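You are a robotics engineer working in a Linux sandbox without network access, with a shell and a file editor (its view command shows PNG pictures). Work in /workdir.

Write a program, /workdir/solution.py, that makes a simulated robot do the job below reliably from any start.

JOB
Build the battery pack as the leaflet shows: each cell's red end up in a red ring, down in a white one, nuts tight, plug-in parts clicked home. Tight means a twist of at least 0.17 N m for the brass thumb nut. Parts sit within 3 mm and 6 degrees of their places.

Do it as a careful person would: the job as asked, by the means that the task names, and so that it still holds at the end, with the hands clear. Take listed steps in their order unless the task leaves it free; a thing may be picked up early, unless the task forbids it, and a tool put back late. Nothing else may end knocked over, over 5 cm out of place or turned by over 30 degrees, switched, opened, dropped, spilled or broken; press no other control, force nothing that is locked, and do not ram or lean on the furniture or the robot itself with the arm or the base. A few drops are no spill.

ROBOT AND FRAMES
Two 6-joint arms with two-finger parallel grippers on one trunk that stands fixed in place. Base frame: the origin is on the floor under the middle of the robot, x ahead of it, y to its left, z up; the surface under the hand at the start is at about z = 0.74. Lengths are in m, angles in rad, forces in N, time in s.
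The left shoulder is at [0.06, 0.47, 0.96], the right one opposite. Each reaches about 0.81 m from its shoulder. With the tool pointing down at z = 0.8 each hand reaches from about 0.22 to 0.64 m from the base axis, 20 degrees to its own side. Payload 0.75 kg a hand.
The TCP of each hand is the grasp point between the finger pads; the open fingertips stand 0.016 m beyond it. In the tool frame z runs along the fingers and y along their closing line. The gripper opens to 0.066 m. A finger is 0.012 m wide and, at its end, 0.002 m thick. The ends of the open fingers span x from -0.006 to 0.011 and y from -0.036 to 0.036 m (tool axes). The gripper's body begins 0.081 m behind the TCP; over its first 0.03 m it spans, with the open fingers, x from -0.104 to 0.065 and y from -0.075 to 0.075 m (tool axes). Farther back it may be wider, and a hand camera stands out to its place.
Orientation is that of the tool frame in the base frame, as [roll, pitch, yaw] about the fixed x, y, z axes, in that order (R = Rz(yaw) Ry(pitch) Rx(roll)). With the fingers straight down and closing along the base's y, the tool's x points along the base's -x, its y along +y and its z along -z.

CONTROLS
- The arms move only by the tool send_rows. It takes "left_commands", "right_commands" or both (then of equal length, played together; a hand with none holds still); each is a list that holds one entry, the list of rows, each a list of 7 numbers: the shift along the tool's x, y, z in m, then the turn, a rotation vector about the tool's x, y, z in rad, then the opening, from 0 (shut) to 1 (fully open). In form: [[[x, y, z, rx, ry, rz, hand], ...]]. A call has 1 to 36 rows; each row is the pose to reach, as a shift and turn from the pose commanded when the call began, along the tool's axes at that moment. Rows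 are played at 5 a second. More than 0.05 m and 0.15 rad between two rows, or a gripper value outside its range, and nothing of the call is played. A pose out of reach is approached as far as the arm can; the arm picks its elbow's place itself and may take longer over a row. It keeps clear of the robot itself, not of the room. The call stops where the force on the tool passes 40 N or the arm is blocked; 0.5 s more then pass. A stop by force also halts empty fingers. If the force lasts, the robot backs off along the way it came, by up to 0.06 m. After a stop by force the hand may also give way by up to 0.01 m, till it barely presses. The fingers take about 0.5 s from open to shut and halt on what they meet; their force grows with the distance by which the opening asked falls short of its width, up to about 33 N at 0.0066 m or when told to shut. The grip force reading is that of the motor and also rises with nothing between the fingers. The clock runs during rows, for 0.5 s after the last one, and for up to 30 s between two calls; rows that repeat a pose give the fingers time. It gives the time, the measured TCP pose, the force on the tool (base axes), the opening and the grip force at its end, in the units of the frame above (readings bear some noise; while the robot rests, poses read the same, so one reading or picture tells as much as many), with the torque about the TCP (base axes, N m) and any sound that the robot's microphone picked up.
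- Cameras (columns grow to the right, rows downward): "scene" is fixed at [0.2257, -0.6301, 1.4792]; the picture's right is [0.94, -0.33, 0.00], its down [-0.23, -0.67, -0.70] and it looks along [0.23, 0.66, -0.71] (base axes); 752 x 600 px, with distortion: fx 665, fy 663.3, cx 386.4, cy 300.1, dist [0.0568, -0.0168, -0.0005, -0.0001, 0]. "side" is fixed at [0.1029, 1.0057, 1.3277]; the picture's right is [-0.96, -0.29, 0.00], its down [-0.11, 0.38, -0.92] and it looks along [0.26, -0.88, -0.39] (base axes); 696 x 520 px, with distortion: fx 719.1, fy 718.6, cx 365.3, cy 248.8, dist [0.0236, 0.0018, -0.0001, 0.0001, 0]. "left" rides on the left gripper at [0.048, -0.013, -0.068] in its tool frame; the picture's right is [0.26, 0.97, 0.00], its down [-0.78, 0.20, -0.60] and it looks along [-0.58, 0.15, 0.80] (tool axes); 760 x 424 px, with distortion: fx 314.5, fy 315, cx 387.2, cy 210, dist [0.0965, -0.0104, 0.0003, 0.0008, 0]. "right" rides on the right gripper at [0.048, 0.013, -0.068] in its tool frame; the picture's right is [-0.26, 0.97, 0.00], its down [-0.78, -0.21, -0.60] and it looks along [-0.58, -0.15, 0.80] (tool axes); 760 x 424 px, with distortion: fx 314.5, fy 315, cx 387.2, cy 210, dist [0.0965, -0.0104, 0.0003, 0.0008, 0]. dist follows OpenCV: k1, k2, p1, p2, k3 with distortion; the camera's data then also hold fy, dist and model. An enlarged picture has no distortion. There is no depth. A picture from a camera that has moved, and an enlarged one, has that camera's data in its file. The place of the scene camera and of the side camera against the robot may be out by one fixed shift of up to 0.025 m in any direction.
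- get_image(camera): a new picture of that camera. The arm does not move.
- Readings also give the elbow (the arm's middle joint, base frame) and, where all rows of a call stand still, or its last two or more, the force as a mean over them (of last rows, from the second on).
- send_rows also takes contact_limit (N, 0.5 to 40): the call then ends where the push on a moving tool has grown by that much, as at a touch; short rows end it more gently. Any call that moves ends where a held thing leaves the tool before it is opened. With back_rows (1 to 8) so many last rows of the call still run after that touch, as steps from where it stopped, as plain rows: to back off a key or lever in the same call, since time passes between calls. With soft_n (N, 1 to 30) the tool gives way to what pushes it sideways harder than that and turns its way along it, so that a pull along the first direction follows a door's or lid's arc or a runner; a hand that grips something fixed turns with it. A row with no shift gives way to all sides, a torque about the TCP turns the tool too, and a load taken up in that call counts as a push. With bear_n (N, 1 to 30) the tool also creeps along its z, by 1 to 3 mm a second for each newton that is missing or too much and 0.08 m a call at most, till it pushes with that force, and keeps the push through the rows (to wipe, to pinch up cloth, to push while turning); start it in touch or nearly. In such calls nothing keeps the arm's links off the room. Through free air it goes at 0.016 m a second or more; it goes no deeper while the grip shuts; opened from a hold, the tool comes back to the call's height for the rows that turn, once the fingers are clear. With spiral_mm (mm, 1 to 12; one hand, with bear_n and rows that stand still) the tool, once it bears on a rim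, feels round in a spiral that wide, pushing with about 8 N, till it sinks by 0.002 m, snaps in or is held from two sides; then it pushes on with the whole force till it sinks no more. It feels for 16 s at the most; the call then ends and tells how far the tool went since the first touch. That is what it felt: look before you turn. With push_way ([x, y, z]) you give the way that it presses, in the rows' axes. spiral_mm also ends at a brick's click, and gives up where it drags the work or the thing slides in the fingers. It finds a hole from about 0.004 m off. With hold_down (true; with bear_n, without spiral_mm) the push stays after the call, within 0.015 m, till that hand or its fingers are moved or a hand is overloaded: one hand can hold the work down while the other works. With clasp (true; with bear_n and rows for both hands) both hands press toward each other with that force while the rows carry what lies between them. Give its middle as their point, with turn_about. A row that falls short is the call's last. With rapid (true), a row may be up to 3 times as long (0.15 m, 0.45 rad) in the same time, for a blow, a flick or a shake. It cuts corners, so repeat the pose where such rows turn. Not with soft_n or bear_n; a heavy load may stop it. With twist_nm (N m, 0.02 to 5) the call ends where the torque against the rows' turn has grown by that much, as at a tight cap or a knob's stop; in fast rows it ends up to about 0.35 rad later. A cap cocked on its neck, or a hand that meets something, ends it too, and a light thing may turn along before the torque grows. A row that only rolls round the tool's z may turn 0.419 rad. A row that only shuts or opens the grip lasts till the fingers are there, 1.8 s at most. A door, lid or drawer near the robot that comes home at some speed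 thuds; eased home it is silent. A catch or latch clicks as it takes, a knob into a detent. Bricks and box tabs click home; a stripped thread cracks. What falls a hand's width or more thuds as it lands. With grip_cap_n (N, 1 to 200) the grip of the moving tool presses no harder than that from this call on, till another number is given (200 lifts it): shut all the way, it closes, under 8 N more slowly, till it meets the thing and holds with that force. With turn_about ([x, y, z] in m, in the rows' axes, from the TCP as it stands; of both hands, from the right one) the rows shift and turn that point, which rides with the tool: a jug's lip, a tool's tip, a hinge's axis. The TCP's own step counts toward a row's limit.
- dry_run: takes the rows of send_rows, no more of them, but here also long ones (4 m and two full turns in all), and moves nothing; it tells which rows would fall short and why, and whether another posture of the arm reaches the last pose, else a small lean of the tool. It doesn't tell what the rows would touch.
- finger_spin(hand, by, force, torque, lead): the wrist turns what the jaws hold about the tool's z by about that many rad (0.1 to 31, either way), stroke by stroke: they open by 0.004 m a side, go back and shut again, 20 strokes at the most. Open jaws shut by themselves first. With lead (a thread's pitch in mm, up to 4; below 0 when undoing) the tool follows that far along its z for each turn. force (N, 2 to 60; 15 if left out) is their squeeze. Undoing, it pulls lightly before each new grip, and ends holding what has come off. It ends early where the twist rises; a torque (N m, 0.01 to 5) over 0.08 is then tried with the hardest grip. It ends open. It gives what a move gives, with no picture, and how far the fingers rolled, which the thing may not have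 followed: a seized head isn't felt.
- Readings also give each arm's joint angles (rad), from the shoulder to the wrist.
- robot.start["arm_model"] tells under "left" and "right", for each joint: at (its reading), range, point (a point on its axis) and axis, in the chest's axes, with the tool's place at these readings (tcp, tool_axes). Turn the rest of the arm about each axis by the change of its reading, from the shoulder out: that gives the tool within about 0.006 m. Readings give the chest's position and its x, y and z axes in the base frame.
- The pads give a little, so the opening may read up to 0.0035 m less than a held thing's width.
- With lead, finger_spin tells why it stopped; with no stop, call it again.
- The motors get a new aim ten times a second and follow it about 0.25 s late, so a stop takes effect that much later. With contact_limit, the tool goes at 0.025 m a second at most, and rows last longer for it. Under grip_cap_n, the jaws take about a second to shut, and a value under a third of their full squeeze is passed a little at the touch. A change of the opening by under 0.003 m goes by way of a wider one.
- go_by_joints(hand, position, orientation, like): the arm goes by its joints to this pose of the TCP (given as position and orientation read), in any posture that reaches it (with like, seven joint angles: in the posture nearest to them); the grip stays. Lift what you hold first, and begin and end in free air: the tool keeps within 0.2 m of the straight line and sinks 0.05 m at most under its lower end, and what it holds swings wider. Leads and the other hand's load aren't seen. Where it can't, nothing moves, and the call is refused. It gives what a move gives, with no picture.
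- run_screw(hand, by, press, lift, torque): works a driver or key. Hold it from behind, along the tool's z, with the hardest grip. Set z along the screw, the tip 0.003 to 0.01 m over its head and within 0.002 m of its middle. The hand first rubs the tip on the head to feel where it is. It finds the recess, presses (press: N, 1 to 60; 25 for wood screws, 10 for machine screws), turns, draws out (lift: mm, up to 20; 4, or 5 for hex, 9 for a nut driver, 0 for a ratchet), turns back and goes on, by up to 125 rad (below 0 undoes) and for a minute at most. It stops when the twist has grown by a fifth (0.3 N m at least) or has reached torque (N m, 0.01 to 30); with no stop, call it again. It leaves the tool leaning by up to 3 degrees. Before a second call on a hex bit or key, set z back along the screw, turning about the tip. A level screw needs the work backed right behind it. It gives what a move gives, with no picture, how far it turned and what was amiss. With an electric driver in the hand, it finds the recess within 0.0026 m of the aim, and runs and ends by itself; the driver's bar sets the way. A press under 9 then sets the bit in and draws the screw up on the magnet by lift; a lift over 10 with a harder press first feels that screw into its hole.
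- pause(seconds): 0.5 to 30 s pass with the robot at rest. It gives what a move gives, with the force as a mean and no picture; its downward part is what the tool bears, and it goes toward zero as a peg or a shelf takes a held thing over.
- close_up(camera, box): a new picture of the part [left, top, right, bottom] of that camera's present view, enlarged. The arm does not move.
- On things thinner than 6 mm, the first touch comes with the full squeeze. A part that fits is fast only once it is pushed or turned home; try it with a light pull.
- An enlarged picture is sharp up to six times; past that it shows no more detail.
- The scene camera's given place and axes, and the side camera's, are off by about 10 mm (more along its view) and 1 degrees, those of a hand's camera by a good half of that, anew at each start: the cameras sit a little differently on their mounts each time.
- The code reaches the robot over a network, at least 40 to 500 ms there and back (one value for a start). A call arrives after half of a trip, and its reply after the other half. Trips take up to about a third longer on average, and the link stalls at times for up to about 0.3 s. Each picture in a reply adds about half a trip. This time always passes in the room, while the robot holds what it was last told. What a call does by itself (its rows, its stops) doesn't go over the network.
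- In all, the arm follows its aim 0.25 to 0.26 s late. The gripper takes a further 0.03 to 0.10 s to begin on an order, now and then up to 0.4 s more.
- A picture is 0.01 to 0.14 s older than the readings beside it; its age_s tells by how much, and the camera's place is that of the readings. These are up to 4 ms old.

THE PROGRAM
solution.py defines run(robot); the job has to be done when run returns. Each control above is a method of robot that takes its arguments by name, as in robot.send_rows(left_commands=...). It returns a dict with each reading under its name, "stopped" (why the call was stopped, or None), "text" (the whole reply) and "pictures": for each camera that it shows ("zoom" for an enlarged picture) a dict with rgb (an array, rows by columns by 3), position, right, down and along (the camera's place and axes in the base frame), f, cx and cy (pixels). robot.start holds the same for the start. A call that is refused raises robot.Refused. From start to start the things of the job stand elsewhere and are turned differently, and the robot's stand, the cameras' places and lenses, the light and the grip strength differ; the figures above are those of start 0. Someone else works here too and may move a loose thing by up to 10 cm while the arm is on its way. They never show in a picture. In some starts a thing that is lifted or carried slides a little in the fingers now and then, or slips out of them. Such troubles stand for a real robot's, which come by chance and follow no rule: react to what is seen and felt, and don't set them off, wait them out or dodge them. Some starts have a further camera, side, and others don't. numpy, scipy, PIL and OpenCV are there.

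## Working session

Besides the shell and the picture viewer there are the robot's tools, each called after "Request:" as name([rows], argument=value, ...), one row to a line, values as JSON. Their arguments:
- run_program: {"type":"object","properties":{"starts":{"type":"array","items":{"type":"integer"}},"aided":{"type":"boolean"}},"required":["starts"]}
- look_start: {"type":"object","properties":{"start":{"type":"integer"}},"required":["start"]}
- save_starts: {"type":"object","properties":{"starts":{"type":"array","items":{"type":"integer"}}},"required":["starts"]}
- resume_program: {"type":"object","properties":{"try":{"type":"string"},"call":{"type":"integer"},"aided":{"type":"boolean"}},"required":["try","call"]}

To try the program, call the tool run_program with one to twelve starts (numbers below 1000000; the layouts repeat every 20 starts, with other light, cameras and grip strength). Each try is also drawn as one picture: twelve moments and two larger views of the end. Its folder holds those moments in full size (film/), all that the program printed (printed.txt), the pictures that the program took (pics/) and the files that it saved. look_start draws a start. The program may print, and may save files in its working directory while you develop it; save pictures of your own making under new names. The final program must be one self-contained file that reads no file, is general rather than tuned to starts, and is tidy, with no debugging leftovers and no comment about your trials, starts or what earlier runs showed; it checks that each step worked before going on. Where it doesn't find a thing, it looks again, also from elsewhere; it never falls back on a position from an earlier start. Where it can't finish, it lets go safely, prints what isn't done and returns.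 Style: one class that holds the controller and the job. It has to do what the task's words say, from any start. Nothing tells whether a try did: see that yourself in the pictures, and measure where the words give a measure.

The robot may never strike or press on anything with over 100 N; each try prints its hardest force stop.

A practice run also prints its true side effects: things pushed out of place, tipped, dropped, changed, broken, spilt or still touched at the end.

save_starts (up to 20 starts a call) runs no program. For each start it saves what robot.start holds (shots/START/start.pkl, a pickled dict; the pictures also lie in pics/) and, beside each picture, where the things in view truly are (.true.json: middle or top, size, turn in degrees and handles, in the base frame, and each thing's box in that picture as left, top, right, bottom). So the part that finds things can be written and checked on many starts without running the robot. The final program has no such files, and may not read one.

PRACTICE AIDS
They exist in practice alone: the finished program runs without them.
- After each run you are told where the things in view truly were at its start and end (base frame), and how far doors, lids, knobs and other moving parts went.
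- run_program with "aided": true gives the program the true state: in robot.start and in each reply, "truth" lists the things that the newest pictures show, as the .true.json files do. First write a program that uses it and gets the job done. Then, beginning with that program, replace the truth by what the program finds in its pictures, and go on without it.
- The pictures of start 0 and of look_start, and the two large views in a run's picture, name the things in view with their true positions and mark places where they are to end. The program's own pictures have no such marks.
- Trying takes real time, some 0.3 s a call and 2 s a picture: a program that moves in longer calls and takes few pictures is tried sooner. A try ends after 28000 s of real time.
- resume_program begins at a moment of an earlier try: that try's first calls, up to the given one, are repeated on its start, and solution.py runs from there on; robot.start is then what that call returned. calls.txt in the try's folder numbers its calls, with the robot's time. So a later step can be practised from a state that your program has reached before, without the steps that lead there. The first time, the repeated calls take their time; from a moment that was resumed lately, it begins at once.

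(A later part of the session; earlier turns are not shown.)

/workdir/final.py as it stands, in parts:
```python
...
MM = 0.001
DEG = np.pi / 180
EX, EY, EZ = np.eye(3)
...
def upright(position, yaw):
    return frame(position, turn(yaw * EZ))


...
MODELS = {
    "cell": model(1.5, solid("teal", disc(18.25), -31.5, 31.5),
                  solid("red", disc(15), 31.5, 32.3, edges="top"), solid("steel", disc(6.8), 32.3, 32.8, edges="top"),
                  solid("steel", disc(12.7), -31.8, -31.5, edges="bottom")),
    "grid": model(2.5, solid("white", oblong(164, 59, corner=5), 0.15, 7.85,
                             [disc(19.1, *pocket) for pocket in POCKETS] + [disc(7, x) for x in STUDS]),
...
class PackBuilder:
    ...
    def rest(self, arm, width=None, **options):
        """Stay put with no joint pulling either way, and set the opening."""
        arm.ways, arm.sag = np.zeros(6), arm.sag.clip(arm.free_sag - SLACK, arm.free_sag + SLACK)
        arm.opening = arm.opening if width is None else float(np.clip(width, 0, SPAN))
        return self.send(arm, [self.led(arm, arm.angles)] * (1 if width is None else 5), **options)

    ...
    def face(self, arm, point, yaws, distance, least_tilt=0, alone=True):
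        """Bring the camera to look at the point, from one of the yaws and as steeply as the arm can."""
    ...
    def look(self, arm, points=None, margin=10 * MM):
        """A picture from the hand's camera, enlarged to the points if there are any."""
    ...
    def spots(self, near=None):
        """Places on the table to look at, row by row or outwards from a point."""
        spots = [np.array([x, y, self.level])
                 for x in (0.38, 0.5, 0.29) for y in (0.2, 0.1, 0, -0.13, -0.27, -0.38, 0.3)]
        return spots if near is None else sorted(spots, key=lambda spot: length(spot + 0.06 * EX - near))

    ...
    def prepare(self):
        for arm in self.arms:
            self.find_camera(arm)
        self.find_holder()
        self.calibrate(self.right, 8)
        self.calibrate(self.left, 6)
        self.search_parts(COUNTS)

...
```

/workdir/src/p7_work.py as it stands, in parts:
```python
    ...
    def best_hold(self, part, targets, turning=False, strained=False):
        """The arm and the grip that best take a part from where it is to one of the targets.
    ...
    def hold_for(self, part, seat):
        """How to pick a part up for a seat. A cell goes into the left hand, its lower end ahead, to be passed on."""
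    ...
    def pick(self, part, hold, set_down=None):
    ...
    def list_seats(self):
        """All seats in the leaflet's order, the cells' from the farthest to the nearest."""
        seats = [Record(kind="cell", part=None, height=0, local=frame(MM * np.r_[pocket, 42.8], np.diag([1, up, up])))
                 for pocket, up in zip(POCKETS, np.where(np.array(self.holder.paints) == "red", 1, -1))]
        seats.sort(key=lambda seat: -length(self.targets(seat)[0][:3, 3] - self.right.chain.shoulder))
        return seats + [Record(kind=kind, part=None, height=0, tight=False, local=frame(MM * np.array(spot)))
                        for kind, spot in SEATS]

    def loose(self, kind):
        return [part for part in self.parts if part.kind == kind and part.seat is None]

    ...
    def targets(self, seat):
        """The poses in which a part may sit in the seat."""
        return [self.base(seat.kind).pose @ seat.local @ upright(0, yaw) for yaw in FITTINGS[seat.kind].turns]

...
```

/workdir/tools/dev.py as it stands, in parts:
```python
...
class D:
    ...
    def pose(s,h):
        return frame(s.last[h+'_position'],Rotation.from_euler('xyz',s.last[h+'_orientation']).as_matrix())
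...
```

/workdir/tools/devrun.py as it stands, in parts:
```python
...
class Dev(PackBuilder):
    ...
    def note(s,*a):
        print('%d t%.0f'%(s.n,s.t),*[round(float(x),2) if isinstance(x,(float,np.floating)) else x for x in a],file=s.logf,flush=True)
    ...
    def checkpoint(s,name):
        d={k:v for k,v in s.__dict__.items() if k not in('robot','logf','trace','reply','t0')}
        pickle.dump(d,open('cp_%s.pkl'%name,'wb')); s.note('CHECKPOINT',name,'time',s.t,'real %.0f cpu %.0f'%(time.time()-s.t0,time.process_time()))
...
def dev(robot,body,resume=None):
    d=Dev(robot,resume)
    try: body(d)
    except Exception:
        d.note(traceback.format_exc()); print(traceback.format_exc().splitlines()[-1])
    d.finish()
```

Request:
run_program(starts=[46,48,54,55,56,57,58,59,60,61,62,63])

```text
start 46: the program ran to its end; ended at 2255 s after 1051 calls; force stops 0; side effects: none; picture: runs/040_start46/film.png
truly, at the start (base frame, m): teal lithium cell middle [0.375, 0.245, 0.757], turned 90.0 degrees; teal lithium cell middle [0.375, 0.195, 0.757], turned 90.0 degrees; teal lithium cell middle [0.375, 0.145, 0.757], turned 90.0 degrees; teal lithium cell middle [0.375, 0.095, 0.757], turned 90.0 degrees; teal lithium cell middle [0.475, 0.245, 0.757], turned 90.0 degrees; teal lithium cell middle [0.475, 0.195, 0.757], turned 90.0 degrees; teal lithium cell middle [0.475, 0.145, 0.757], turned 90.0 degrees; teal lithium cell middle [0.475, 0.095, 0.757], turned 90.0 degrees; cell spacer grid middle [0.365, -0.272, 0.769], turned -90.0 degrees; copper contact plate middle [0.585, 0.225, 0.756], turned -90.0 degrees; copper contact plate middle [0.585, 0.14, 0.756], turned -90.0 degrees; battery pack cover middle [0.46,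 -0.272, 0.767], turned -90.0 degrees; brass thumb nut middle [0.555, 0.078, 0.754], turned 90.0 degrees; brass thumb nut middle [0.61, 0.078, 0.754], turned 90.0 degrees; green temperature probe middle [0.57, -0.262, 0.772], turned -90.0 degrees; blue blade fuse middle [0.57, -0.21, 0.761], turned -90.0 degrees
truly, at the end (base frame, m): teal lithium cell middle [0.485, -0.068, 0.791], turned 134.0 degrees; teal lithium cell middle [0.486, -0.034, 0.791], turned 134.0 degrees; teal lithium cell middle [0.486, -0.008, 0.791], turned -28.0 degrees; teal lithium cell middle [0.52, -0.009, 0.791], turned 149.0 degrees; teal lithium cell middle [0.485, -0.094, 0.79], turned 178.0 degrees; teal lithium cell middle [0.519, -0.095, 0.79], turned -47.0 degrees; teal lithium cell middle [0.519, -0.069, 0.791], turned 134.0 degrees; teal lithium cell middle [0.52, -0.035, 0.791], turned -45.0 degrees; cell spacer grid middle [0.502, -0.051, 0.821], turned 90.0 degrees; copper contact plate middle [0.502, -0.082, 0.831], turned -91.0 degrees; copper contact plate middle [0.503, -0.021, 0.831], turned -91.0 degrees; battery pack cover middle [0.503, -0.052, 0.847], turned -91.0 degrees; brass thumb nut middle [0.504, 0.021, 0.853], turned -120.0 degrees; brass thumb nut middle [0.501, -0.123, 0.852], turned 36.0 degrees; green temperature probe middle [0.489, -0.052, 0.843], turned -67.0 degrees; blue blade fuse middle [0.511, -0.016, 0.858], turned -91.0 degrees
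all.py:1315: RuntimeWarning: invalid value encountered in arccos
  self.note("hold", part.kind, arm.side, hold.merit, hold.width / MM, np.arccos(abs((part.pose @ inverse(hold.grip))[2, 2])) / DEG, inverse(hold.grip)[:3, 3] / MM)
The pack is built.

start 48: the program ran to its end; ended at 2690 s after 1088 calls; force stops 0; side effects: none; picture: runs/040_start48/film.png
truly, at the start (base frame, m): teal lithium cell middle [0.375, 0.245, 0.757], turned 90.0 degrees; teal lithium cell middle [0.375, 0.195, 0.757], turned 90.0 degrees; teal lithium cell middle [0.375, 0.145, 0.757], turned 90.0 degrees; teal lithium cell middle [0.375, 0.095, 0.757], turned 90.0 degrees; teal lithium cell middle [0.475, 0.245, 0.757], turned 90.0 degrees; teal lithium cell middle [0.475, 0.195, 0.757], turned 90.0 degrees; teal lithium cell middle [0.475, 0.145, 0.757], turned 90.0 degrees; teal lithium cell middle [0.475, 0.095, 0.757], turned 90.0 degrees; cell spacer grid middle [0.365, -0.272, 0.769], turned -90.0 degrees; copper contact plate middle [0.585, 0.225, 0.756], turned -90.0 degrees; copper contact plate middle [0.585, 0.14, 0.756], turned -90.0 degrees; battery pack cover middle [0.46, -0.272, 0.767], turned -90.0 degrees; brass thumb nut middle [0.555, 0.078, 0.754], turned 90.0 degrees; brass thumb nut middle [0.61, 0.078, 0.754], turned 90.0 degrees; green temperature probe middle [0.57, -0.262, 0.772], turned -90.0 degrees; blue blade fuse middle [0.57, -0.21, 0.761], turned -90.0 degrees
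truly, at the end (base frame, m): teal lithium cell middle [0.484, -0.072, 0.791], turned 132.0 degrees; teal lithium cell middle [0.486, -0.039, 0.791], turned 131.0 degrees; teal lithium cell middle [0.488, -0.013, 0.791], turned -45.0 degrees; teal lithium cell middle [0.522, -0.015, 0.791], turned 131.0 degrees; teal lithium cell middle [0.482, -0.098, 0.791], turned 174.0 degrees; teal lithium cell middle [0.515, -0.101, 0.79], turned -47.0 degrees; teal lithium cell middle [0.517, -0.075, 0.791], turned 130.0 degrees; teal lithium cell middle [0.52, -0.041, 0.791], turned -48.0 degrees; cell spacer grid middle [0.502, -0.057, 0.821], turned 86.0 degrees; copper contact plate middle [0.5, -0.087, 0.831], turned 86.0 degrees; copper contact plate middle [0.504, -0.026, 0.831], turned -93.0 degrees; battery pack cover middle [0.502, -0.056, 0.847], turned -94.0 degrees; brass thumb nut middle [0.507, 0.015, 0.853], turned -153.0 degrees; brass thumb nut middle [0.496, -0.128, 0.852], turned 59.0 degrees; green temperature probe middle [0.488, -0.055, 0.843], turned -59.0 degrees; blue blade fuse middle [0.513, -0.02, 0.859], turned -94.0 degrees
all.py:1315: RuntimeWarning: invalid value encountered in arccos
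  self.note("hold", part.kind, arm.side, hold.merit, hold.width / MM, np.arccos(abs((part.pose @ inverse(hold.grip))[2, 2])) / DEG, inverse(hold.grip)[:3, 3] / MM)
The pack is built.

start 54: the program ran to its end; ended at 2058 s after 1008 calls; force stops 0; side effects: none; picture: runs/040_start54/film.png
truly, at the start (base frame, m): teal lithium cell middle [0.375, 0.245, 0.757], turned 90.0 degrees; teal lithium cell middle [0.375, 0.195, 0.757], turned 90.0 degrees; teal lithium cell middle [0.375, 0.145, 0.757], turned 90.0 degrees; teal lithium cell middle [0.375, 0.095, 0.757], turned 90.0 degrees; teal lithium cell middle [0.475, 0.245, 0.757], turned 90.0 degrees; teal lithium cell middle [0.475, 0.195, 0.757], turned 90.0 degrees; teal lithium cell middle [0.475, 0.145, 0.757], turned 90.0 degrees; teal lithium cell middle [0.475, 0.095, 0.757], turned 90.0 degrees; cell spacer grid middle [0.365, -0.272, 0.769], turned -90.0 degrees; copper contact plate middle [0.585, 0.225, 0.756], turned -90.0 degrees; copper contact plate middle [0.585, 0.14, 0.756], turned -90.0 degrees; battery pack cover middle [0.46, -0.272, 0.767], turned -90.0 degrees; brass thumb nut middle [0.555, 0.078, 0.754], turned 90.0 degrees; brass thumb nut middle [0.61, 0.078, 0.754], turned 90.0 degrees; green temperature probe middle [0.57, -0.262, 0.772], turned -90.0 degrees; blue blade fuse middle [0.57, -0.21, 0.761], turned -90.0 degrees
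truly, at the end (base frame, m): teal lithium cell middle [0.486, -0.066, 0.791], turned 134.0 degrees; teal lithium cell middle [0.486, -0.033, 0.791], turned 150.0 degrees; teal lithium cell middle [0.487, -0.007, 0.791], turned -47.0 degrees; teal lithium cell middle [0.521, -0.008, 0.791], turned 133.0 degrees; teal lithium cell middle [0.485, -0.093, 0.791], turned 178.0 degrees; teal lithium cell middle [0.519, -0.094, 0.79], turned -31.0 degrees; teal lithium cell middle [0.52, -0.067, 0.791], turned 133.0 degrees; teal lithium cell middle [0.52, -0.034, 0.791], turned -45.0 degrees; cell spacer grid middle [0.503, -0.05, 0.821], turned 88.0 degrees; copper contact plate middle [0.502, -0.08, 0.831], turned 88.0 degrees; copper contact plate middle [0.504, -0.02, 0.831], turned -91.0 degrees; battery pack cover middle [0.503, -0.05, 0.847], turned -92.0 degrees; brass thumb nut middle [0.505, 0.022, 0.853], turned 151.0 degrees; brass thumb nut middle [0.501, -0.122, 0.852], turned 104.0 degrees; green temperature probe middle [0.489, -0.049, 0.843], turned -68.0 degrees; blue blade fuse middle [0.512, -0.014, 0.858], turned -92.0 degrees
all.py:1315: RuntimeWarning: invalid value encountered in arccos
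  self.note("hold", part.kind, arm.side, hold.merit, hold.width / MM, np.arccos(abs((part.pose @ inverse(hold.grip))[2, 2])) / DEG, inverse(hold.grip)[:3, 3] / MM)
The pack is built.

start 55: the program ran to its end; ended at 2077 s after 1016 calls; force stops 0; side effects: none; picture: runs/040_start55/film.png
truly, at the start (base frame, m): teal lithium cell middle [0.375, 0.245, 0.757], turned 90.0 degrees; teal lithium cell middle [0.375, 0.195, 0.757], turned 90.0 degrees; teal lithium cell middle [0.375, 0.145, 0.757], turned 90.0 degrees; teal lithium cell middle [0.375, 0.095, 0.757], turned 90.0 degrees; teal lithium cell middle [0.475, 0.245, 0.757], turned 90.0 degrees; teal lithium cell middle [0.475, 0.195, 0.757], turned 90.0 degrees; teal lithium cell middle [0.475, 0.145, 0.757], turned 90.0 degrees; teal lithium cell middle [0.475, 0.095, 0.757], turned 90.0 degrees; cell spacer grid middle [0.365, -0.272, 0.769], turned -90.0 degrees; copper contact plate middle [0.585, 0.225, 0.756], turned -90.0 degrees; copper contact plate middle [0.585, 0.14, 0.756], turned -90.0 degrees; battery pack cover middle [0.46, -0.272, 0.767], turned -90.0 degrees; brass thumb nut middle [0.555, 0.078, 0.754], turned 90.0 degrees; brass thumb nut middle [0.61, 0.078, 0.754], turned 90.0 degrees; green temperature probe middle [0.57, -0.262, 0.772], turned -90.0 degrees; blue blade fuse middle [0.57, -0.21, 0.761], turned -90.0 degrees
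truly, at the end (base frame, m): teal lithium cell middle [0.484, -0.068, 0.791], turned 134.0 degrees; teal lithium cell middle [0.484, -0.034, 0.791], turned 133.0 degrees; teal lithium cell middle [0.485, -0.008, 0.791], turned -29.0 degrees; teal lithium cell middle [0.519, -0.009, 0.791], turned 149.0 degrees; teal lithium cell middle [0.483, -0.094, 0.79], turned 179.0 degrees; teal lithium cell middle [0.517, -0.094, 0.79], turned -44.0 degrees; teal lithium cell middle [0.518, -0.069, 0.791], turned 132.0 degrees; teal lithium cell middle [0.518, -0.035, 0.791], turned -48.0 degrees; cell spacer grid middle [0.501, -0.052, 0.821], turned 89.0 degrees; copper contact plate middle [0.5, -0.082, 0.831], turned -92.0 degrees; copper contact plate middle [0.502, -0.021, 0.831], turned -91.0 degrees; battery pack cover middle [0.501, -0.051, 0.847], turned -91.0 degrees; brass thumb nut middle [0.502, 0.021, 0.853], turned -124.0 degrees; brass thumb nut middle [0.5, -0.123, 0.852], turned 56.0 degrees; green temperature probe middle [0.487, -0.051, 0.843], turned -80.0 degrees; blue blade fuse middle [0.51, -0.015, 0.858], turned -91.0 degrees
all.py:1315: RuntimeWarning: invalid value encountered in arccos
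  self.note("hold", part.kind, arm.side, hold.merit, hold.width / MM, np.arccos(abs((part.pose @ inverse(hold.grip))[2, 2])) / DEG, inverse(hold.grip)[:3, 3] / MM)
The pack is built.

start 56: the program ran to its end; ended at 2236 s after 1045 calls; force stops 0; side effects: none; picture: runs/040_start56/film.png
truly, at the start (base frame, m): teal lithium cell middle [0.375, 0.245, 0.757], turned 90.0 degrees; teal lithium cell middle [0.375, 0.195, 0.757], turned 90.0 degrees; teal lithium cell middle [0.375, 0.145, 0.757], turned 90.0 degrees; teal lithium cell middle [0.375, 0.095, 0.757], turned 90.0 degrees; teal lithium cell middle [0.475, 0.245, 0.757], turned 90.0 degrees; teal lithium cell middle [0.475, 0.195, 0.757], turned 90.0 degrees; teal lithium cell middle [0.475, 0.145, 0.757], turned 90.0 degrees; teal lithium cell middle [0.475, 0.095, 0.757], turned 90.0 degrees; cell spacer grid middle [0.365, -0.272, 0.769], turned -90.0 degrees; copper contact plate middle [0.585, 0.225, 0.756], turned -90.0 degrees; copper contact plate middle [0.585, 0.14, 0.756], turned -90.0 degrees; battery pack cover middle [0.46, -0.272, 0.767], turned -90.0 degrees; brass thumb nut middle [0.555, 0.078, 0.754], turned 90.0 degrees; brass thumb nut middle [0.61, 0.078, 0.754], turned 90.0 degrees; green temperature probe middle [0.57, -0.262, 0.772], turned -90.0 degrees; blue blade fuse middle [0.57, -0.21, 0.761], turned -90.0 degrees
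truly, at the end (base frame, m): teal lithium cell middle [0.488, -0.067, 0.791], turned 135.0 degrees; teal lithium cell middle [0.488, -0.033, 0.791], turned 135.0 degrees; teal lithium cell middle [0.488, -0.007, 0.791], turned -46.0 degrees; teal lithium cell middle [0.522, -0.008, 0.791], turned 150.0 degrees; teal lithium cell middle [0.487, -0.093, 0.791], turned 180.0 degrees; teal lithium cell middle [0.521, -0.094, 0.79], turned -31.0 degrees; teal lithium cell middle [0.522, -0.067, 0.791], turned 132.0 degrees; teal lithium cell middle [0.522, -0.034, 0.791], turned -49.0 degrees; cell spacer grid middle [0.505, -0.05, 0.821], turned 90.0 degrees; copper contact plate middle [0.504, -0.08, 0.831], turned 89.0 degrees; copper contact plate middle [0.505, -0.02, 0.831], turned -91.0 degrees; battery pack cover middle [0.505, -0.051, 0.847], turned -91.0 degrees; brass thumb nut middle [0.505, 0.022, 0.853], turned -146.0 degrees; brass thumb nut middle [0.504, -0.122, 0.852], turned -28.0 degrees; green temperature probe middle [0.491, -0.051, 0.843], turned -63.0 degrees; blue blade fuse middle [0.513, -0.014, 0.859], turned -91.0 degrees
all.py:1315: RuntimeWarning: invalid value encountered in arccos
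  self.note("hold", part.kind, arm.side, hold.merit, hold.width / MM, np.arccos(abs((part.pose @ inverse(hold.grip))[2, 2])) / DEG, inverse(hold.grip)[:3, 3] / MM)
Trouble: the nut is not seen in the fingers.
The pack is built.

start 57: the program ran to its end; ended at 2386 s after 1084 calls; force stops 0; side effects: none; picture: runs/040_start57/film.png
truly, at the start (base frame, m): teal lithium cell middle [0.375, 0.245, 0.757], turned 90.0 degrees; teal lithium cell middle [0.375, 0.195, 0.757], turned 90.0 degrees; teal lithium cell middle [0.375, 0.145, 0.757], turned 90.0 degrees; teal lithium cell middle [0.375, 0.095, 0.757], turned 90.0 degrees; teal lithium cell middle [0.475, 0.245, 0.757], turned 90.0 degrees; teal lithium cell middle [0.475, 0.195, 0.757], turned 90.0 degrees; teal lithium cell middle [0.475, 0.145, 0.757], turned 90.0 degrees; teal lithium cell middle [0.475, 0.095, 0.757], turned 90.0 degrees; cell spacer grid middle [0.365, -0.272, 0.769], turned -90.0 degrees; copper contact plate middle [0.585, 0.225, 0.756], turned -90.0 degrees; copper contact plate middle [0.585, 0.14, 0.756], turned -90.0 degrees; battery pack cover middle [0.46, -0.272, 0.767], turned -90.0 degrees; brass thumb nut middle [0.555, 0.078, 0.754], turned 90.0 degrees; brass thumb nut middle [0.61, 0.078, 0.754], turned 90.0 degrees; green temperature probe middle [0.57, -0.262, 0.772], turned -90.0 degrees; blue blade fuse middle [0.57, -0.21, 0.761], turned -90.0 degrees
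truly, at the end (base frame, m): teal lithium cell middle [0.487, -0.068, 0.791], turned 132.0 degrees; teal lithium cell middle [0.488, -0.034, 0.791], turned 132.0 degrees; teal lithium cell middle [0.489, -0.008, 0.791], turned -47.0 degrees; teal lithium cell middle [0.523, -0.01, 0.791], turned 132.0 degrees; teal lithium cell middle [0.486, -0.094, 0.791], turned 175.0 degrees; teal lithium cell middle [0.52, -0.096, 0.79], turned -49.0 degrees; teal lithium cell middle [0.521, -0.069, 0.791], turned 146.0 degrees; teal lithium cell middle [0.522, -0.036, 0.791], turned -48.0 degrees; cell spacer grid middle [0.504, -0.052, 0.821], turned 88.0 degrees; copper contact plate middle [0.503, -0.082, 0.831], turned 86.0 degrees; copper contact plate middle [0.505, -0.022, 0.831], turned -92.0 degrees; battery pack cover middle [0.505, -0.052, 0.847], turned -92.0 degrees; brass thumb nut middle [0.507, 0.02, 0.853], turned -152.0 degrees; brass thumb nut middle [0.501, -0.124, 0.852], turned 35.0 degrees; green temperature probe middle [0.491, -0.051, 0.843], turned -71.0 degrees; blue blade fuse middle [0.514, -0.016, 0.858], turned -92.0 degrees
all.py:1315: RuntimeWarning: invalid value encountered in arccos
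  self.note("hold", part.kind, arm.side, hold.merit, hold.width / MM, np.arccos(abs((part.pose @ inverse(hold.grip))[2, 2])) / DEG, inverse(hold.grip)[:3, 3] / MM)
The pack is built.

start 58: the program ran to its end; ended at 2135 s after 1014 calls; force stops 0; side effects: none; picture: runs/040_start58/film.png
truly, at the start (base frame, m): teal lithium cell middle [0.375, 0.245, 0.757], turned 90.0 degrees; teal lithium cell middle [0.375, 0.195, 0.757], turned 90.0 degrees; teal lithium cell middle [0.375, 0.145, 0.757], turned 90.0 degrees; teal lithium cell middle [0.375, 0.095, 0.757], turned 90.0 degrees; teal lithium cell middle [0.475, 0.245, 0.757], turned 90.0 degrees; teal lithium cell middle [0.475, 0.195, 0.757], turned 90.0 degrees; teal lithium cell middle [0.475, 0.145, 0.757], turned 90.0 degrees; teal lithium cell middle [0.475, 0.095, 0.757], turned 90.0 degrees; cell spacer grid middle [0.365, -0.272, 0.769], turned -90.0 degrees; copper contact plate middle [0.585, 0.225, 0.756], turned -90.0 degrees; copper contact plate middle [0.585, 0.14, 0.756], turned -90.0 degrees; battery pack cover middle [0.46, -0.272, 0.767], turned -90.0 degrees; brass thumb nut middle [0.555, 0.078, 0.754], turned 90.0 degrees; brass thumb nut middle [0.61, 0.078, 0.754], turned 90.0 degrees; green temperature probe middle [0.57, -0.262, 0.772], turned -90.0 degrees; blue blade fuse middle [0.57, -0.21, 0.761], turned -90.0 degrees
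truly, at the end (base frame, m): teal lithium cell middle [0.489, -0.068, 0.791], turned 137.0 degrees; teal lithium cell middle [0.488, -0.035, 0.791], turned 139.0 degrees; teal lithium cell middle [0.488, -0.009, 0.791], turned -39.0 degrees; teal lithium cell middle [0.522, -0.008, 0.791], turned 139.0 degrees; teal lithium cell middle [0.489, -0.095, 0.791], turned -179.0 degrees; teal lithium cell middle [0.523, -0.094, 0.79], turned -28.0 degrees; teal lithium cell middle [0.523, -0.068, 0.791], turned 136.0 degrees; teal lithium cell middle [0.522, -0.034, 0.791], turned -42.0 degrees; cell spacer grid middle [0.506, -0.051, 0.821], turned 91.0 degrees; copper contact plate middle [0.506, -0.081, 0.831], turned 90.0 degrees; copper contact plate middle [0.505, -0.021, 0.831], turned -88.0 degrees; battery pack cover middle [0.506, -0.052, 0.847], turned -89.0 degrees; brass thumb nut middle [0.505, 0.021, 0.853], turned -150.0 degrees; brass thumb nut middle [0.506, -0.123, 0.852], turned 59.0 degrees; green temperature probe middle [0.492, -0.052, 0.843], turned 17.0 degrees; blue blade fuse middle [0.514, -0.015, 0.858], turned -89.0 degrees
all.py:1315: RuntimeWarning: invalid value encountered in arccos
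  self.note("hold", part.kind, arm.side, hold.merit, hold.width / MM, np.arccos(abs((part.pose @ inverse(hold.grip))[2, 2])) / DEG, inverse(hold.grip)[:3, 3] / MM)
The pack is built.

start 59: the program ran to its end; ended at 2140 s after 1027 calls; force stops 0; side effects: none; picture: runs/040_start59/film.png
truly, at the start (base frame, m): teal lithium cell middle [0.375, 0.245, 0.757], turned 90.0 degrees; teal lithium cell middle [0.375, 0.195, 0.757], turned 90.0 degrees; teal lithium cell middle [0.375, 0.145, 0.757], turned 90.0 degrees; teal lithium cell middle [0.375, 0.095, 0.757], turned 90.0 degrees; teal lithium cell middle [0.475, 0.245, 0.757], turned 90.0 degrees; teal lithium cell middle [0.475, 0.195, 0.757], turned 90.0 degrees; teal lithium cell middle [0.475, 0.145, 0.757], turned 90.0 degrees; teal lithium cell middle [0.475, 0.095, 0.757], turned 90.0 degrees; cell spacer grid middle [0.365, -0.272, 0.769], turned -90.0 degrees; copper contact plate middle [0.585, 0.225, 0.756], turned -90.0 degrees; copper contact plate middle [0.585, 0.14, 0.756], turned -90.0 degrees; battery pack cover middle [0.46, -0.272, 0.767], turned -90.0 degrees; brass thumb nut middle [0.555, 0.078, 0.754], turned 90.0 degrees; brass thumb nut middle [0.61, 0.078, 0.754], turned 90.0 degrees; green temperature probe middle [0.57, -0.262, 0.772], turned -90.0 degrees; blue blade fuse middle [0.57, -0.21, 0.761], turned -90.0 degrees
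truly, at the end (base frame, m): teal lithium cell middle [0.487, -0.069, 0.791], turned 137.0 degrees; teal lithium cell middle [0.486, -0.035, 0.791], turned 139.0 degrees; teal lithium cell middle [0.485, -0.009, 0.791], turned -44.0 degrees; teal lithium cell middle [0.519, -0.008, 0.791], turned 141.0 degrees; teal lithium cell middle [0.487, -0.095, 0.791], turned -177.0 degrees; teal lithium cell middle [0.521, -0.094, 0.79], turned -45.0 degrees; teal lithium cell middle [0.521, -0.068, 0.791], turned 136.0 degrees; teal lithium cell middle [0.52, -0.034, 0.791], turned -43.0 degrees; cell spacer grid middle [0.503, -0.051, 0.821], turned 92.0 degrees; copper contact plate middle [0.504, -0.081, 0.831], turned 91.0 degrees; copper contact plate middle [0.502, -0.021, 0.831], turned -88.0 degrees; battery pack cover middle [0.503, -0.052, 0.847], turned -89.0 degrees; brass thumb nut middle [0.501, 0.02, 0.853], turned -113.0 degrees; brass thumb nut middle [0.505, -0.124, 0.852], turned 67.0 degrees; green temperature probe middle [0.489, -0.052, 0.843], turned -65.0 degrees; blue blade fuse middle [0.51, -0.016, 0.859], turned -89.0 degrees
The pack is built.

start 60: the program ran to its end; ended at 2316 s after 987 calls; force stops 0; side effects: none; picture: runs/040_start60/film.png
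truly, at the start (base frame, m): teal lithium cell middle [0.375, 0.245, 0.757], turned 90.0 degrees; teal lithium cell middle [0.375, 0.195, 0.757], turned 90.0 degrees; teal lithium cell middle [0.375, 0.145, 0.757], turned 90.0 degrees; teal lithium cell middle [0.375, 0.095, 0.757], turned 90.0 degrees; teal lithium cell middle [0.475, 0.245, 0.757], turned 90.0 degrees; teal lithium cell middle [0.475, 0.195, 0.757], turned 90.0 degrees; teal lithium cell middle [0.475, 0.145, 0.757], turned 90.0 degrees; teal lithium cell middle [0.475, 0.095, 0.757], turned 90.0 degrees; cell spacer grid middle [0.365, -0.272, 0.769], turned -90.0 degrees; copper contact plate middle [0.585, 0.225, 0.756], turned -90.0 degrees; copper contact plate middle [0.585, 0.14, 0.756], turned -90.0 degrees; battery pack cover middle [0.46, -0.272, 0.767], turned -90.0 degrees; brass thumb nut middle [0.555, 0.078, 0.754], turned 90.0 degrees; brass thumb nut middle [0.61, 0.078, 0.754], turned 90.0 degrees; green temperature probe middle [0.57, -0.262, 0.772], turned -90.0 degrees; blue blade fuse middle [0.57, -0.21, 0.761], turned -90.0 degrees
truly, at the end (base frame, m): teal lithium cell middle [0.489, -0.069, 0.791], turned 134.0 degrees; teal lithium cell middle [0.49, -0.035, 0.791], turned 150.0 degrees; teal lithium cell middle [0.49, -0.009, 0.791], turned -42.0 degrees; teal lithium cell middle [0.524, -0.01, 0.791], turned 136.0 degrees; teal lithium cell middle [0.489, -0.095, 0.791], turned 177.0 degrees; teal lithium cell middle [0.522, -0.095, 0.79], turned -33.0 degrees; teal lithium cell middle [0.523, -0.069, 0.791], turned 149.0 degrees; teal lithium cell middle [0.523, -0.035, 0.791], turned -48.0 degrees; cell spacer grid middle [0.506, -0.052, 0.821], turned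 89.0 degrees; copper contact plate middle [0.506, -0.082, 0.831], turned 89.0 degrees; copper contact plate middle [0.507, -0.021, 0.831], turned -90.0 degrees; battery pack cover middle [0.506, -0.053, 0.847], turned -91.0 degrees; brass thumb nut middle [0.505, -0.124, 0.852], turned -10.0 degrees; brass thumb nut middle [0.507, 0.02, 0.853], turned -158.0 degrees; green temperature probe middle [0.493, -0.052, 0.843], turned -68.0 degrees; blue blade fuse middle [0.515, -0.016, 0.858], turned -91.0 degrees
all.py:1315: RuntimeWarning: invalid value encountered in arccos
  self.note("hold", part.kind, arm.side, hold.merit, hold.width / MM, np.arccos(abs((part.pose @ inverse(hold.grip))[2, 2])) / DEG, inverse(hold.grip)[:3, 3] / MM)
Trouble: the nut is not where it was.
The pack is built.

start 61: the program ran to its end; ended at 2323 s after 1058 calls; force stops 0; side effects: none; picture: runs/040_start61/film.png
truly, at the start (base frame, m): teal lithium cell middle [0.375, 0.245, 0.757], turned 90.0 degrees; teal lithium cell middle [0.375, 0.195, 0.757], turned 90.0 degrees; teal lithium cell middle [0.375, 0.145, 0.757], turned 90.0 degrees; teal lithium cell middle [0.375, 0.095, 0.757], turned 90.0 degrees; teal lithium cell middle [0.475, 0.245, 0.757], turned 90.0 degrees; teal lithium cell middle [0.475, 0.195, 0.757], turned 90.0 degrees; teal lithium cell middle [0.475, 0.145, 0.757], turned 90.0 degrees; teal lithium cell middle [0.475, 0.095, 0.757], turned 90.0 degrees; cell spacer grid middle [0.365, -0.272, 0.769], turned -90.0 degrees; copper contact plate middle [0.585, 0.225, 0.756], turned -90.0 degrees; copper contact plate middle [0.585, 0.14, 0.756], turned -90.0 degrees; battery pack cover middle [0.46, -0.272, 0.767], turned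 -90.0 degrees; brass thumb nut middle [0.555, 0.078, 0.754], turned 90.0 degrees; brass thumb nut middle [0.61, 0.078, 0.754], turned 90.0 degrees; green temperature probe middle [0.57, -0.262, 0.772], turned -90.0 degrees; blue blade fuse middle [0.57, -0.21, 0.761], turned -90.0 degrees
truly, at the end (base frame, m): teal lithium cell middle [0.485, -0.067, 0.791], turned 131.0 degrees; teal lithium cell middle [0.486, -0.033, 0.791], turned 134.0 degrees; teal lithium cell middle [0.486, -0.007, 0.791], turned -47.0 degrees; teal lithium cell middle [0.52, -0.008, 0.791], turned 132.0 degrees; teal lithium cell middle [0.484, -0.093, 0.791], turned 176.0 degrees; teal lithium cell middle [0.518, -0.094, 0.79], turned -48.0 degrees; teal lithium cell middle [0.519, -0.068, 0.791], turned 134.0 degrees; teal lithium cell middle [0.519, -0.034, 0.791], turned -48.0 degrees; cell spacer grid middle [0.502, -0.05, 0.821], turned 88.0 degrees; copper contact plate middle [0.501, -0.081, 0.831], turned 87.0 degrees; copper contact plate middle [0.503, -0.02, 0.831], turned -92.0 degrees; battery pack cover middle [0.502, -0.05, 0.847], turned -92.0 degrees; brass thumb nut middle [0.504, 0.022, 0.853], turned -165.0 degrees; brass thumb nut middle [0.5, -0.122, 0.852], turned -62.0 degrees; green temperature probe middle [0.489, -0.05, 0.843], turned -67.0 degrees; blue blade fuse middle [0.512, -0.014, 0.858], turned -92.0 degrees
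all.py:1315: RuntimeWarning: invalid value encountered in arccos
  self.note("hold", part.kind, arm.side, hold.merit, hold.width / MM, np.arccos(abs((part.pose @ inverse(hold.grip))[2, 2])) / DEG, inverse(hold.grip)[:3, 3] / MM)
The pack is built.

start 62: the program ran to its end; ended at 2171 s after 1029 calls; force stops 0; side effects: none; picture: runs/040_start62/film.png
truly, at the start (base frame, m): teal lithium cell middle [0.375, 0.245, 0.757], turned 90.0 degrees; teal lithium cell middle [0.375, 0.195, 0.757], turned 90.0 degrees; teal lithium cell middle [0.375, 0.145, 0.757], turned 90.0 degrees; teal lithium cell middle [0.375, 0.095, 0.757], turned 90.0 degrees; teal lithium cell middle [0.475, 0.245, 0.757], turned 90.0 degrees; teal lithium cell middle [0.475, 0.195, 0.757], turned 90.0 degrees; teal lithium cell middle [0.475, 0.145, 0.757], turned 90.0 degrees; teal lithium cell middle [0.475, 0.095, 0.757], turned 90.0 degrees; cell spacer grid middle [0.365, -0.272, 0.769], turned -90.0 degrees; copper contact plate middle [0.585, 0.225, 0.756], turned -90.0 degrees; copper contact plate middle [0.585, 0.14, 0.756], turned -90.0 degrees; battery pack cover middle [0.46, -0.272, 0.767], turned -90.0 degrees; brass thumb nut middle [0.555, 0.078, 0.754], turned 90.0 degrees; brass thumb nut middle [0.61, 0.078, 0.754], turned 90.0 degrees; green temperature probe middle [0.57, -0.262, 0.772], turned -90.0 degrees; blue blade fuse middle [0.57, -0.21, 0.761], turned -90.0 degrees
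truly, at the end (base frame, m): teal lithium cell middle [0.492, -0.075, 0.791], turned 136.0 degrees; teal lithium cell middle [0.492, -0.041, 0.791], turned 135.0 degrees; teal lithium cell middle [0.492, -0.015, 0.791], turned -43.0 degrees; teal lithium cell middle [0.526, -0.016, 0.791], turned 135.0 degrees; teal lithium cell middle [0.492, -0.101, 0.791], turned 178.0 degrees; teal lithium cell middle [0.526, -0.101, 0.79], turned -45.0 degrees; teal lithium cell middle [0.526, -0.075, 0.791], turned 133.0 degrees; teal lithium cell middle [0.526, -0.041, 0.791], turned -44.0 degrees; cell spacer grid middle [0.509, -0.058, 0.821], turned 90.0 degrees; copper contact plate middle [0.509, -0.088, 0.831], turned 90.0 degrees; copper contact plate middle [0.509, -0.028, 0.831], turned -90.0 degrees; battery pack cover middle [0.509, -0.058, 0.847], turned -91.0 degrees; brass thumb nut middle [0.51, 0.014, 0.853], turned -39.0 degrees; brass thumb nut middle [0.508, -0.13, 0.852], turned -59.0 degrees; green temperature probe middle [0.495, -0.058, 0.843], turned -63.0 degrees; blue blade fuse middle [0.518, -0.022, 0.859], turned -91.0 degrees
all.py:1315: RuntimeWarning: invalid value encountered in arccos
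  self.note("hold", part.kind, arm.side, hold.merit, hold.width / MM, np.arccos(abs((part.pose @ inverse(hold.grip))[2, 2])) / DEG, inverse(hold.grip)[:3, 3] / MM)
The pack is built.

start 63: the program ran to its end; ended at 2284 s after 1052 calls; force stops 0; side effects: none; picture: runs/040_start63/film.png
truly, at the start (base frame, m): teal lithium cell middle [0.375, 0.245, 0.757], turned 90.0 degrees; teal lithium cell middle [0.375, 0.195, 0.757], turned 90.0 degrees; teal lithium cell middle [0.375, 0.145, 0.757], turned 90.0 degrees; teal lithium cell middle [0.375, 0.095, 0.757], turned 90.0 degrees; teal lithium cell middle [0.475, 0.245, 0.757], turned 90.0 degrees; teal lithium cell middle [0.475, 0.195, 0.757], turned 90.0 degrees; teal lithium cell middle [0.475, 0.145, 0.757], turned 90.0 degrees; teal lithium cell middle [0.475, 0.095, 0.757], turned 90.0 degrees; cell spacer grid middle [0.365, -0.272, 0.769], turned -90.0 degrees; copper contact plate middle [0.585, 0.225, 0.756], turned -90.0 degrees; copper contact plate middle [0.585, 0.14, 0.756], turned -90.0 degrees; battery pack cover middle [0.46, -0.272, 0.767], turned -90.0 degrees; brass thumb nut middle [0.555, 0.078, 0.754], turned 90.0 degrees; brass thumb nut middle [0.61, 0.078, 0.754], turned 90.0 degrees; green temperature probe middle [0.57, -0.262, 0.772], turned -90.0 degrees; blue blade fuse middle [0.57, -0.21, 0.761], turned -90.0 degrees
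truly, at the end (base frame, m): teal lithium cell middle [0.487, -0.068, 0.791], turned 134.0 degrees; teal lithium cell middle [0.488, -0.034, 0.791], turned 133.0 degrees; teal lithium cell middle [0.489, -0.008, 0.791], turned -61.0 degrees; teal lithium cell middle [0.523, -0.009, 0.791], turned 134.0 degrees; teal lithium cell middle [0.486, -0.094, 0.791], turned 179.0 degrees; teal lithium cell middle [0.52, -0.095, 0.79], turned -47.0 degrees; teal lithium cell middle [0.521, -0.069, 0.791], turned 134.0 degrees; teal lithium cell middle [0.522, -0.036, 0.791], turned -47.0 degrees; cell spacer grid middle [0.505, -0.052, 0.821], turned 89.0 degrees; copper contact plate middle [0.504, -0.083, 0.831], turned 88.0 degrees; copper contact plate middle [0.506, -0.022, 0.831], turned -91.0 degrees; battery pack cover middle [0.505, -0.052, 0.847], turned -92.0 degrees; brass thumb nut middle [0.507, 0.02, 0.853], turned -170.0 degrees; brass thumb nut middle [0.502, -0.124, 0.852], turned 96.0 degrees; green temperature probe middle [0.491, -0.051, 0.843], turned -68.0 degrees; blue blade fuse middle [0.514, -0.016, 0.858], turned -92.0 degrees
all.py:1315: RuntimeWarning: invalid value encountered in arccos
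  self.note("hold", part.kind, arm.side, hold.merit, hold.width / MM, np.arccos(abs((part.pose @ inverse(hold.grip))[2, 2])) / DEG, inverse(hold.grip)[:3, 3] / MM)
Trouble: the cover slipped from the fingers.
The pack is built.
```

```bash
cd /workdir; for r in runs/040*; do echo "$r: $(grep 'TROUBLE\|SWUNG\|CAUGHT' $r/log.txt | cut -d' ' -f1,3- | cut -c1-70 | tr '\n' ';') | $(grep ' felt \| pressed ' $r/log.txt | grep -v nut | cut -d' ' -f3- | sed 's/  */ /g' | tr '\n' ';')"; done; echo; for r in runs/040*; do echo "$r: $(grep 'STROKE.*twist' $r/log.txt | sed 's/.*\] \([0-9.]*\) {.twist_nm.: \([0-9.]*\)} \(....\).*/\2\3/; s/None//; s/stop/!/' | tr '\n' ' ')"; done; echo; awk '$1>=535 && $1<=580' runs/040_start63/log.txt | grep -v "  step" | cut -c1-200 | head -50
```

```text
runs/040_start46:  | felt [ 1. -0.1 -1.2] 1;felt [2.1 1.6 0.9] 1;felt [1.5 1.5 1.5] 1;
runs/040_start48:  | felt [ 1.9 0.4 -0.8] 1;felt [0.4 0.6 1.1] 1;felt [0.4 1.2 1.5] 1;
runs/040_start54:  | felt [1.2 0.4 0.5] 1;felt [1.1 1.2 0.9] 1;felt [0.9 2.3 1.3] 1;
runs/040_start55: 498 CAUGHT 51.3 47.5; | felt [ 1.2 0.4 -0.6] 1;felt [6.2 5.4 0.5] 0;felt [1.1 0.6 0.9] 1;felt [ 2.1 0.4 -2.6] 1;
runs/040_start56: 577 TROUBLE the nut is not seen in the fingers; | felt [0.6 1.5 0.5] 1;felt [0.5 1.4 2.6] 1;felt [0.3 1.6 2.5] 1;
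runs/040_start57:  | felt [ 1.1 -0.3 -0.5] 1;felt [1. 2.3 1. ] 1;felt [1.2 2.1 0.9] 1;
runs/040_start58:  | felt [ 1. 0.1 -0.5] 1;felt [0.1 0.8 0.8] 1;felt [-0.1 3. 8.4] 0;pressed [1. 5.3 1.7] 1;
runs/040_start59:  | felt [ 0.5 1.9 -0.5] 1;felt [0. 1.8 1.3] 1;felt [0. 2.4 1.2] 1;
runs/040_start60: 529 TROUBLE the nut is not where it was; | felt [ 1. -0.2 -0.1] 1;felt [-0. 1.8 3. ] 1;felt [0.1 2.1 1.8] 1;
runs/040_start61:  | felt [ 1.7 1.3 -0.9] 1;felt [1. 1.1 1. ] 1;felt [1.6 2.5 1.2] 1;
runs/040_start62:  | felt [ 1. 0.4 -0.1] 1;felt [-0.2 1.5 0.5] 1;felt [-0.3 1.6 1.3] 1;
runs/040_start63: 523 TROUBLE the cover slipped from the fingers; | felt [ 2.2 1.3 -0.9] 1;felt [1. 1.5 1. ] 1;felt [1.5 2.3 1.5] 1;

runs/040_start46: 0.26 0.26 0.26 0.26 0.26 0.26 0.26 0.22 0.22 0.2! 0.26 0.26 0.26! 0.2! 0.2! 
runs/040_start48: 0.26 0.26 0.26 0.26 0.26 0.26 0.26 0.22 0.22 0.2 0.2 0.175! 0.26 0.26 0.26 0.26 0.26 0.26 0.26 0.22! 0.2 0.2! 0.2 0.2! 
runs/040_start54: 0.26 0.26 0.26 0.26! 0.26 0.26 0.26 0.26 0.26 0.26 0.26! 0.2! 0.2! 
runs/040_start55: 0.26 0.26 0.26 0.26 0.26 0.26! 0.26 0.26 0.26! 0.2! 0.2! 
runs/040_start56: 0.26! 0.26 0.26 0.26! 0.2! 0.2 0.2! 
runs/040_start57: 0.26 0.26 0.26 0.26 0.26 0.26 0.26 0.22 0.22 0.2! 0.26 0.26 0.26 0.26 0.26 0.26 0.26 0.22 0.22 0.2! 0.2 0.2! 0.2! 
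runs/040_start58: 0.26 0.26 0.26! 0.26 0.26 0.26! 0.2! 0.2! 
runs/040_start59: 0.26 0.26! 0.26 0.26 0.26 0.26! 0.2! 0.2! 
runs/040_start60: 0.26 0.26 0.26! 0.26 0.26 0.26 0.26! 0.2! 0.2! 
runs/040_start61: 0.26 0.26 0.26 0.26 0.26 0.26 0.26 0.22 0.22! 0.26 0.26 0.26 0.26 0.26 0.26 0.26 0.22 0.22 0.2 0.2! 0.2! 0.2! 
runs/040_start62: 0.26 0.26 0.26 0.26 0.26 0.26 0.26 0.22! 0.26 0.26 0.26 0.26! 0.2! 0.2! 
runs/040_start63: 0.26 0.26 0.26 0.26 0.26 0.26! 0.26 0.26 0.26 0.26 0.26 0.26 0.26 0.22! 0.2! 0.2! 

536 t1055 fit v0536 cover 0.56 224 [ 1.5 -0.7 -0.5 -0.1 -0.4 -0.2] [1.3 1.  2.  1.  0.7 0.6]
536 t1055 fit v0536 cover 0.91 361 [ 1.5 -0.8 -0.4 -0.  -0.3 -0.1] [1.2 0.9 1.9 0.7 0.7 0.5]
536 t1055 seen cover [ 465.5 -263.3  755.7] 1 [np.float64(0.56), np.float64(0.91)]
537 t1055 fit v0537 cover 0.95 424 [-0.4 -0.3  0.6 -0.1  0.3 -0. ] [0.3 0.2 0.5 0.2 0.2 0.1]
537 t1055 fit v0537 cover 0.95 422 [-0.6 -0.4  0.8 -0.2  0.4 -0.1] [0.4 0.2 0.5 0.2 0.2 0.2]
537 t1055 fit v0537 cover 0.96 424 [ -0.6  -0.4 -12.5 -15.2   0.5  -0. ] [0.4 0.2 0.5 0.2 0.2 0.2]
537 t1055 fit v0537 cover 0.96 424 [ -0.7  -0.4 -12.4  14.7   0.5  -0.2] [0.4 0.2 0.5 0.2 0.2 0.2]
537 t1055 fit v0537 cover 0.96 424 [ -0.7  -0.4 -12.4  -0.3 -14.5  -0.1] [0.4 0.2 0.5 0.2 0.2 0.2]
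537 t1055 fit v0537 cover 0.96 424 [ -0.6  -0.4 -12.5  -0.3  15.4  -0.1] [0.4 0.2 0.5 0.2 0.2 0.2]
537 t1055 SEAT cover [ 0.  0. 90.] 1.0
537 t1055 hold cover right 0.43 59.0 35.86 [-2.9  0.   0.5]
539 t1064 fit v0539 cover 0.93 251 [ 0.8  1.  -0.1  0.1  0.2  0.1] [0.  0.2 0.1 0.1 0.2 0.1]
544 t1072 gripped cover 58.2
549 t1085 pack v0549 0.66 586 [ 0.3 -0.  -0.  -0.   0.3  0. ] [0.3 0.1 0.3 0.1 0.2 0.1]
549 t1085 base v0549 0.92 241 [-0.1 -0.1  0.   0.  -0.   0. ] [0.2 0.1 0.2 0.1 0.1 0.1]
549 t1085 fit v0549 cover 0.89 235 [ 0.6 -0.5 -0.1 -0.  -0.5 -0.1] [0.5 0.1 0.4 0.2 0.2 0.3]
549 t1085 grip [ 2.9 -0.6 -1.7] [-33.7   0.5 -46.3]
553 t1091 pack v0553 0.58 430 [-0.  -0.  -0.1  0.   0.3  0. ] [0.3 0.1 0.3 0.1 0.2 0.1]
553 t1091 base v0553 0.86 206 [-0.1  0.  -0.   0.  -0.   0.1] [0.2 0.1 0.2 0.1 0.1 0.1]
553 t1091 fit v0553 cover 0.92 248 [-0.1  0.1 -0.1 -0.  -0.1 -0.1] [0.4 0.1 0.3 0.2 0.2 0.2]
553 t1091 grip [ 2.8 -0.5 -1.6] [-33.7   0.5 -46.3]
557 t1098 entry
568 t1115 pack v0568 0.66 149 [-1.   0.1  0.2 -0.1  0.2  0. ] [0.3 0.5 0.7 0.1 0.2 0.2]
568 t1115 base v0568 0.91 83 [-0.2  0.1 -0.1 -0.  -0.1 -0.1] [0.2 0.2 0.3 0.1 0.1 0.2]
568 t1115 fit v0568 cover 0.9 267 [0.1 0.8 0.1 0.  0.1 0.1] [0.2 0.2 0.2 0.1 0.2 0.1]
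568 t1115 CHECKPOINT seat11 time 1115.2 real 1683 cpu 100
568 t1115 SEAT nut [-72.   0.  98.] 1.0
568 t1115 hold nut left 0.22 24.0 29.94 [-2.2 -1.3  5.2]
571 t1126 fit v0571 nut 0.95 77 [ 1.1 -0.5  0.1 -0.3 -0.5 -0. ] [0.1 0.2 0.2 0.4 0.4 8. ]
575 t1133 gripped nut 22.5
578 t1140 fit v0578 nut 0.98 46 [-0.9 -0.  -0.3 -0.1  0.1 -0. ] [0.2 0.1 0.2 0.4 0.4 1.5]
578 t1140 grip [ 6.  -0.   2.8] [-28.3   0.1 -49.8]
578 t1140 pack v0578 0.88 93 [0.8 0.6 0.1 0.1 0.1 0.1] [0.2 0.  0.2 0.2 0.1 0.2]
578 t1140 base v0578 0.0 0 [0. 0. 0. 0. 0. 0.] [0.5 0.5 0.3 0.1 0.1 0.3]
```

```bash
cd /workdir; cp -r src src_040; cp final.py final_040.py; cp solution.py tools/wrapper_keep.py
sed -i 's/np.arccos(abs((part.pose @ inverse(hold.grip))\[2, 2\]))/np.arccos(min(1, abs((part.pose @ inverse(hold.grip))[2, 2])))/' src/p7_work.py
cat > solution.py <<'E'
exec(open('/workdir/tools/devrun.py').read())
def fake_cover(d):
    seat=d.seats[11]; cover=d.loose('cover')[0]
    d.parts.append(Record(kind='cover',model=MODELS['cover'],pose=d.targets(seat)[0],seat=seat))
def body(d):
    d.prepare(); d.seats,d.home=d.list_seats(),d.holder.pose; fake_cover(d); d.checkpoint('prepared')
    for k in (14,15,16):
        seat=d.seats[k]
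        try:
            part=d.loose(seat.kind)[0]; at=part.pose[:3,3].copy()
            hold=d.hold_for(part,seat); arm=hold.arm
            d.pick(part,hold); arm.held=None; d.rest(arm,arm.width+4*MM); d.note('DROPPED',seat.kind)
            d.parts=[p for p in d.parts if p is not part]
            d.rest(arm,arm.width*0+7*MM)
            spot=d.spots(at)[0]
            d.face(arm,spot,[0],0.33); d.look(arm); d.note('VIEW',seat.kind,d.n)
            d.look(arm,np.array([[at[0],at[1],d.level]])+60*MM*np.array([EX,-EX,EY,-EY]),0)
        except Exception: d.note(traceback.format_exc())
    for k in (9,9,12,12):
        seat=d.seats[k]
        try:
            part=d.loose(seat.kind)[0]; at=part.pose[:3,3].copy()
            tg=[upright((0.385,0,d.level),y) for y in np.arange(0,360,45)*DEG] if k==9 else d.targets(seat)
            hold=d.best_hold(part,tg,strained=True); arm=hold.arm
            d.pick(part,hold); arm.held=None; d.rest(arm,arm.width+4*MM); d.note('DROPPED',seat.kind)
            d.parts=[p for p in d.parts if p is not part]
        except Exception: d.note(traceback.format_exc())
    d.face(d.left,np.array([0.5,0.14,d.level]),[0],0.33); d.look(d.left); d.note('VIEW','plates',d.n)
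    d.look(d.left,np.array([[0.58,0.15,d.level]])+np.array([0.07*EX,-0.07*EX,0.11*EY,-0.11*EY]),0)
def run(robot): dev(robot,body)
E
echo
```

```text
(no output)
```

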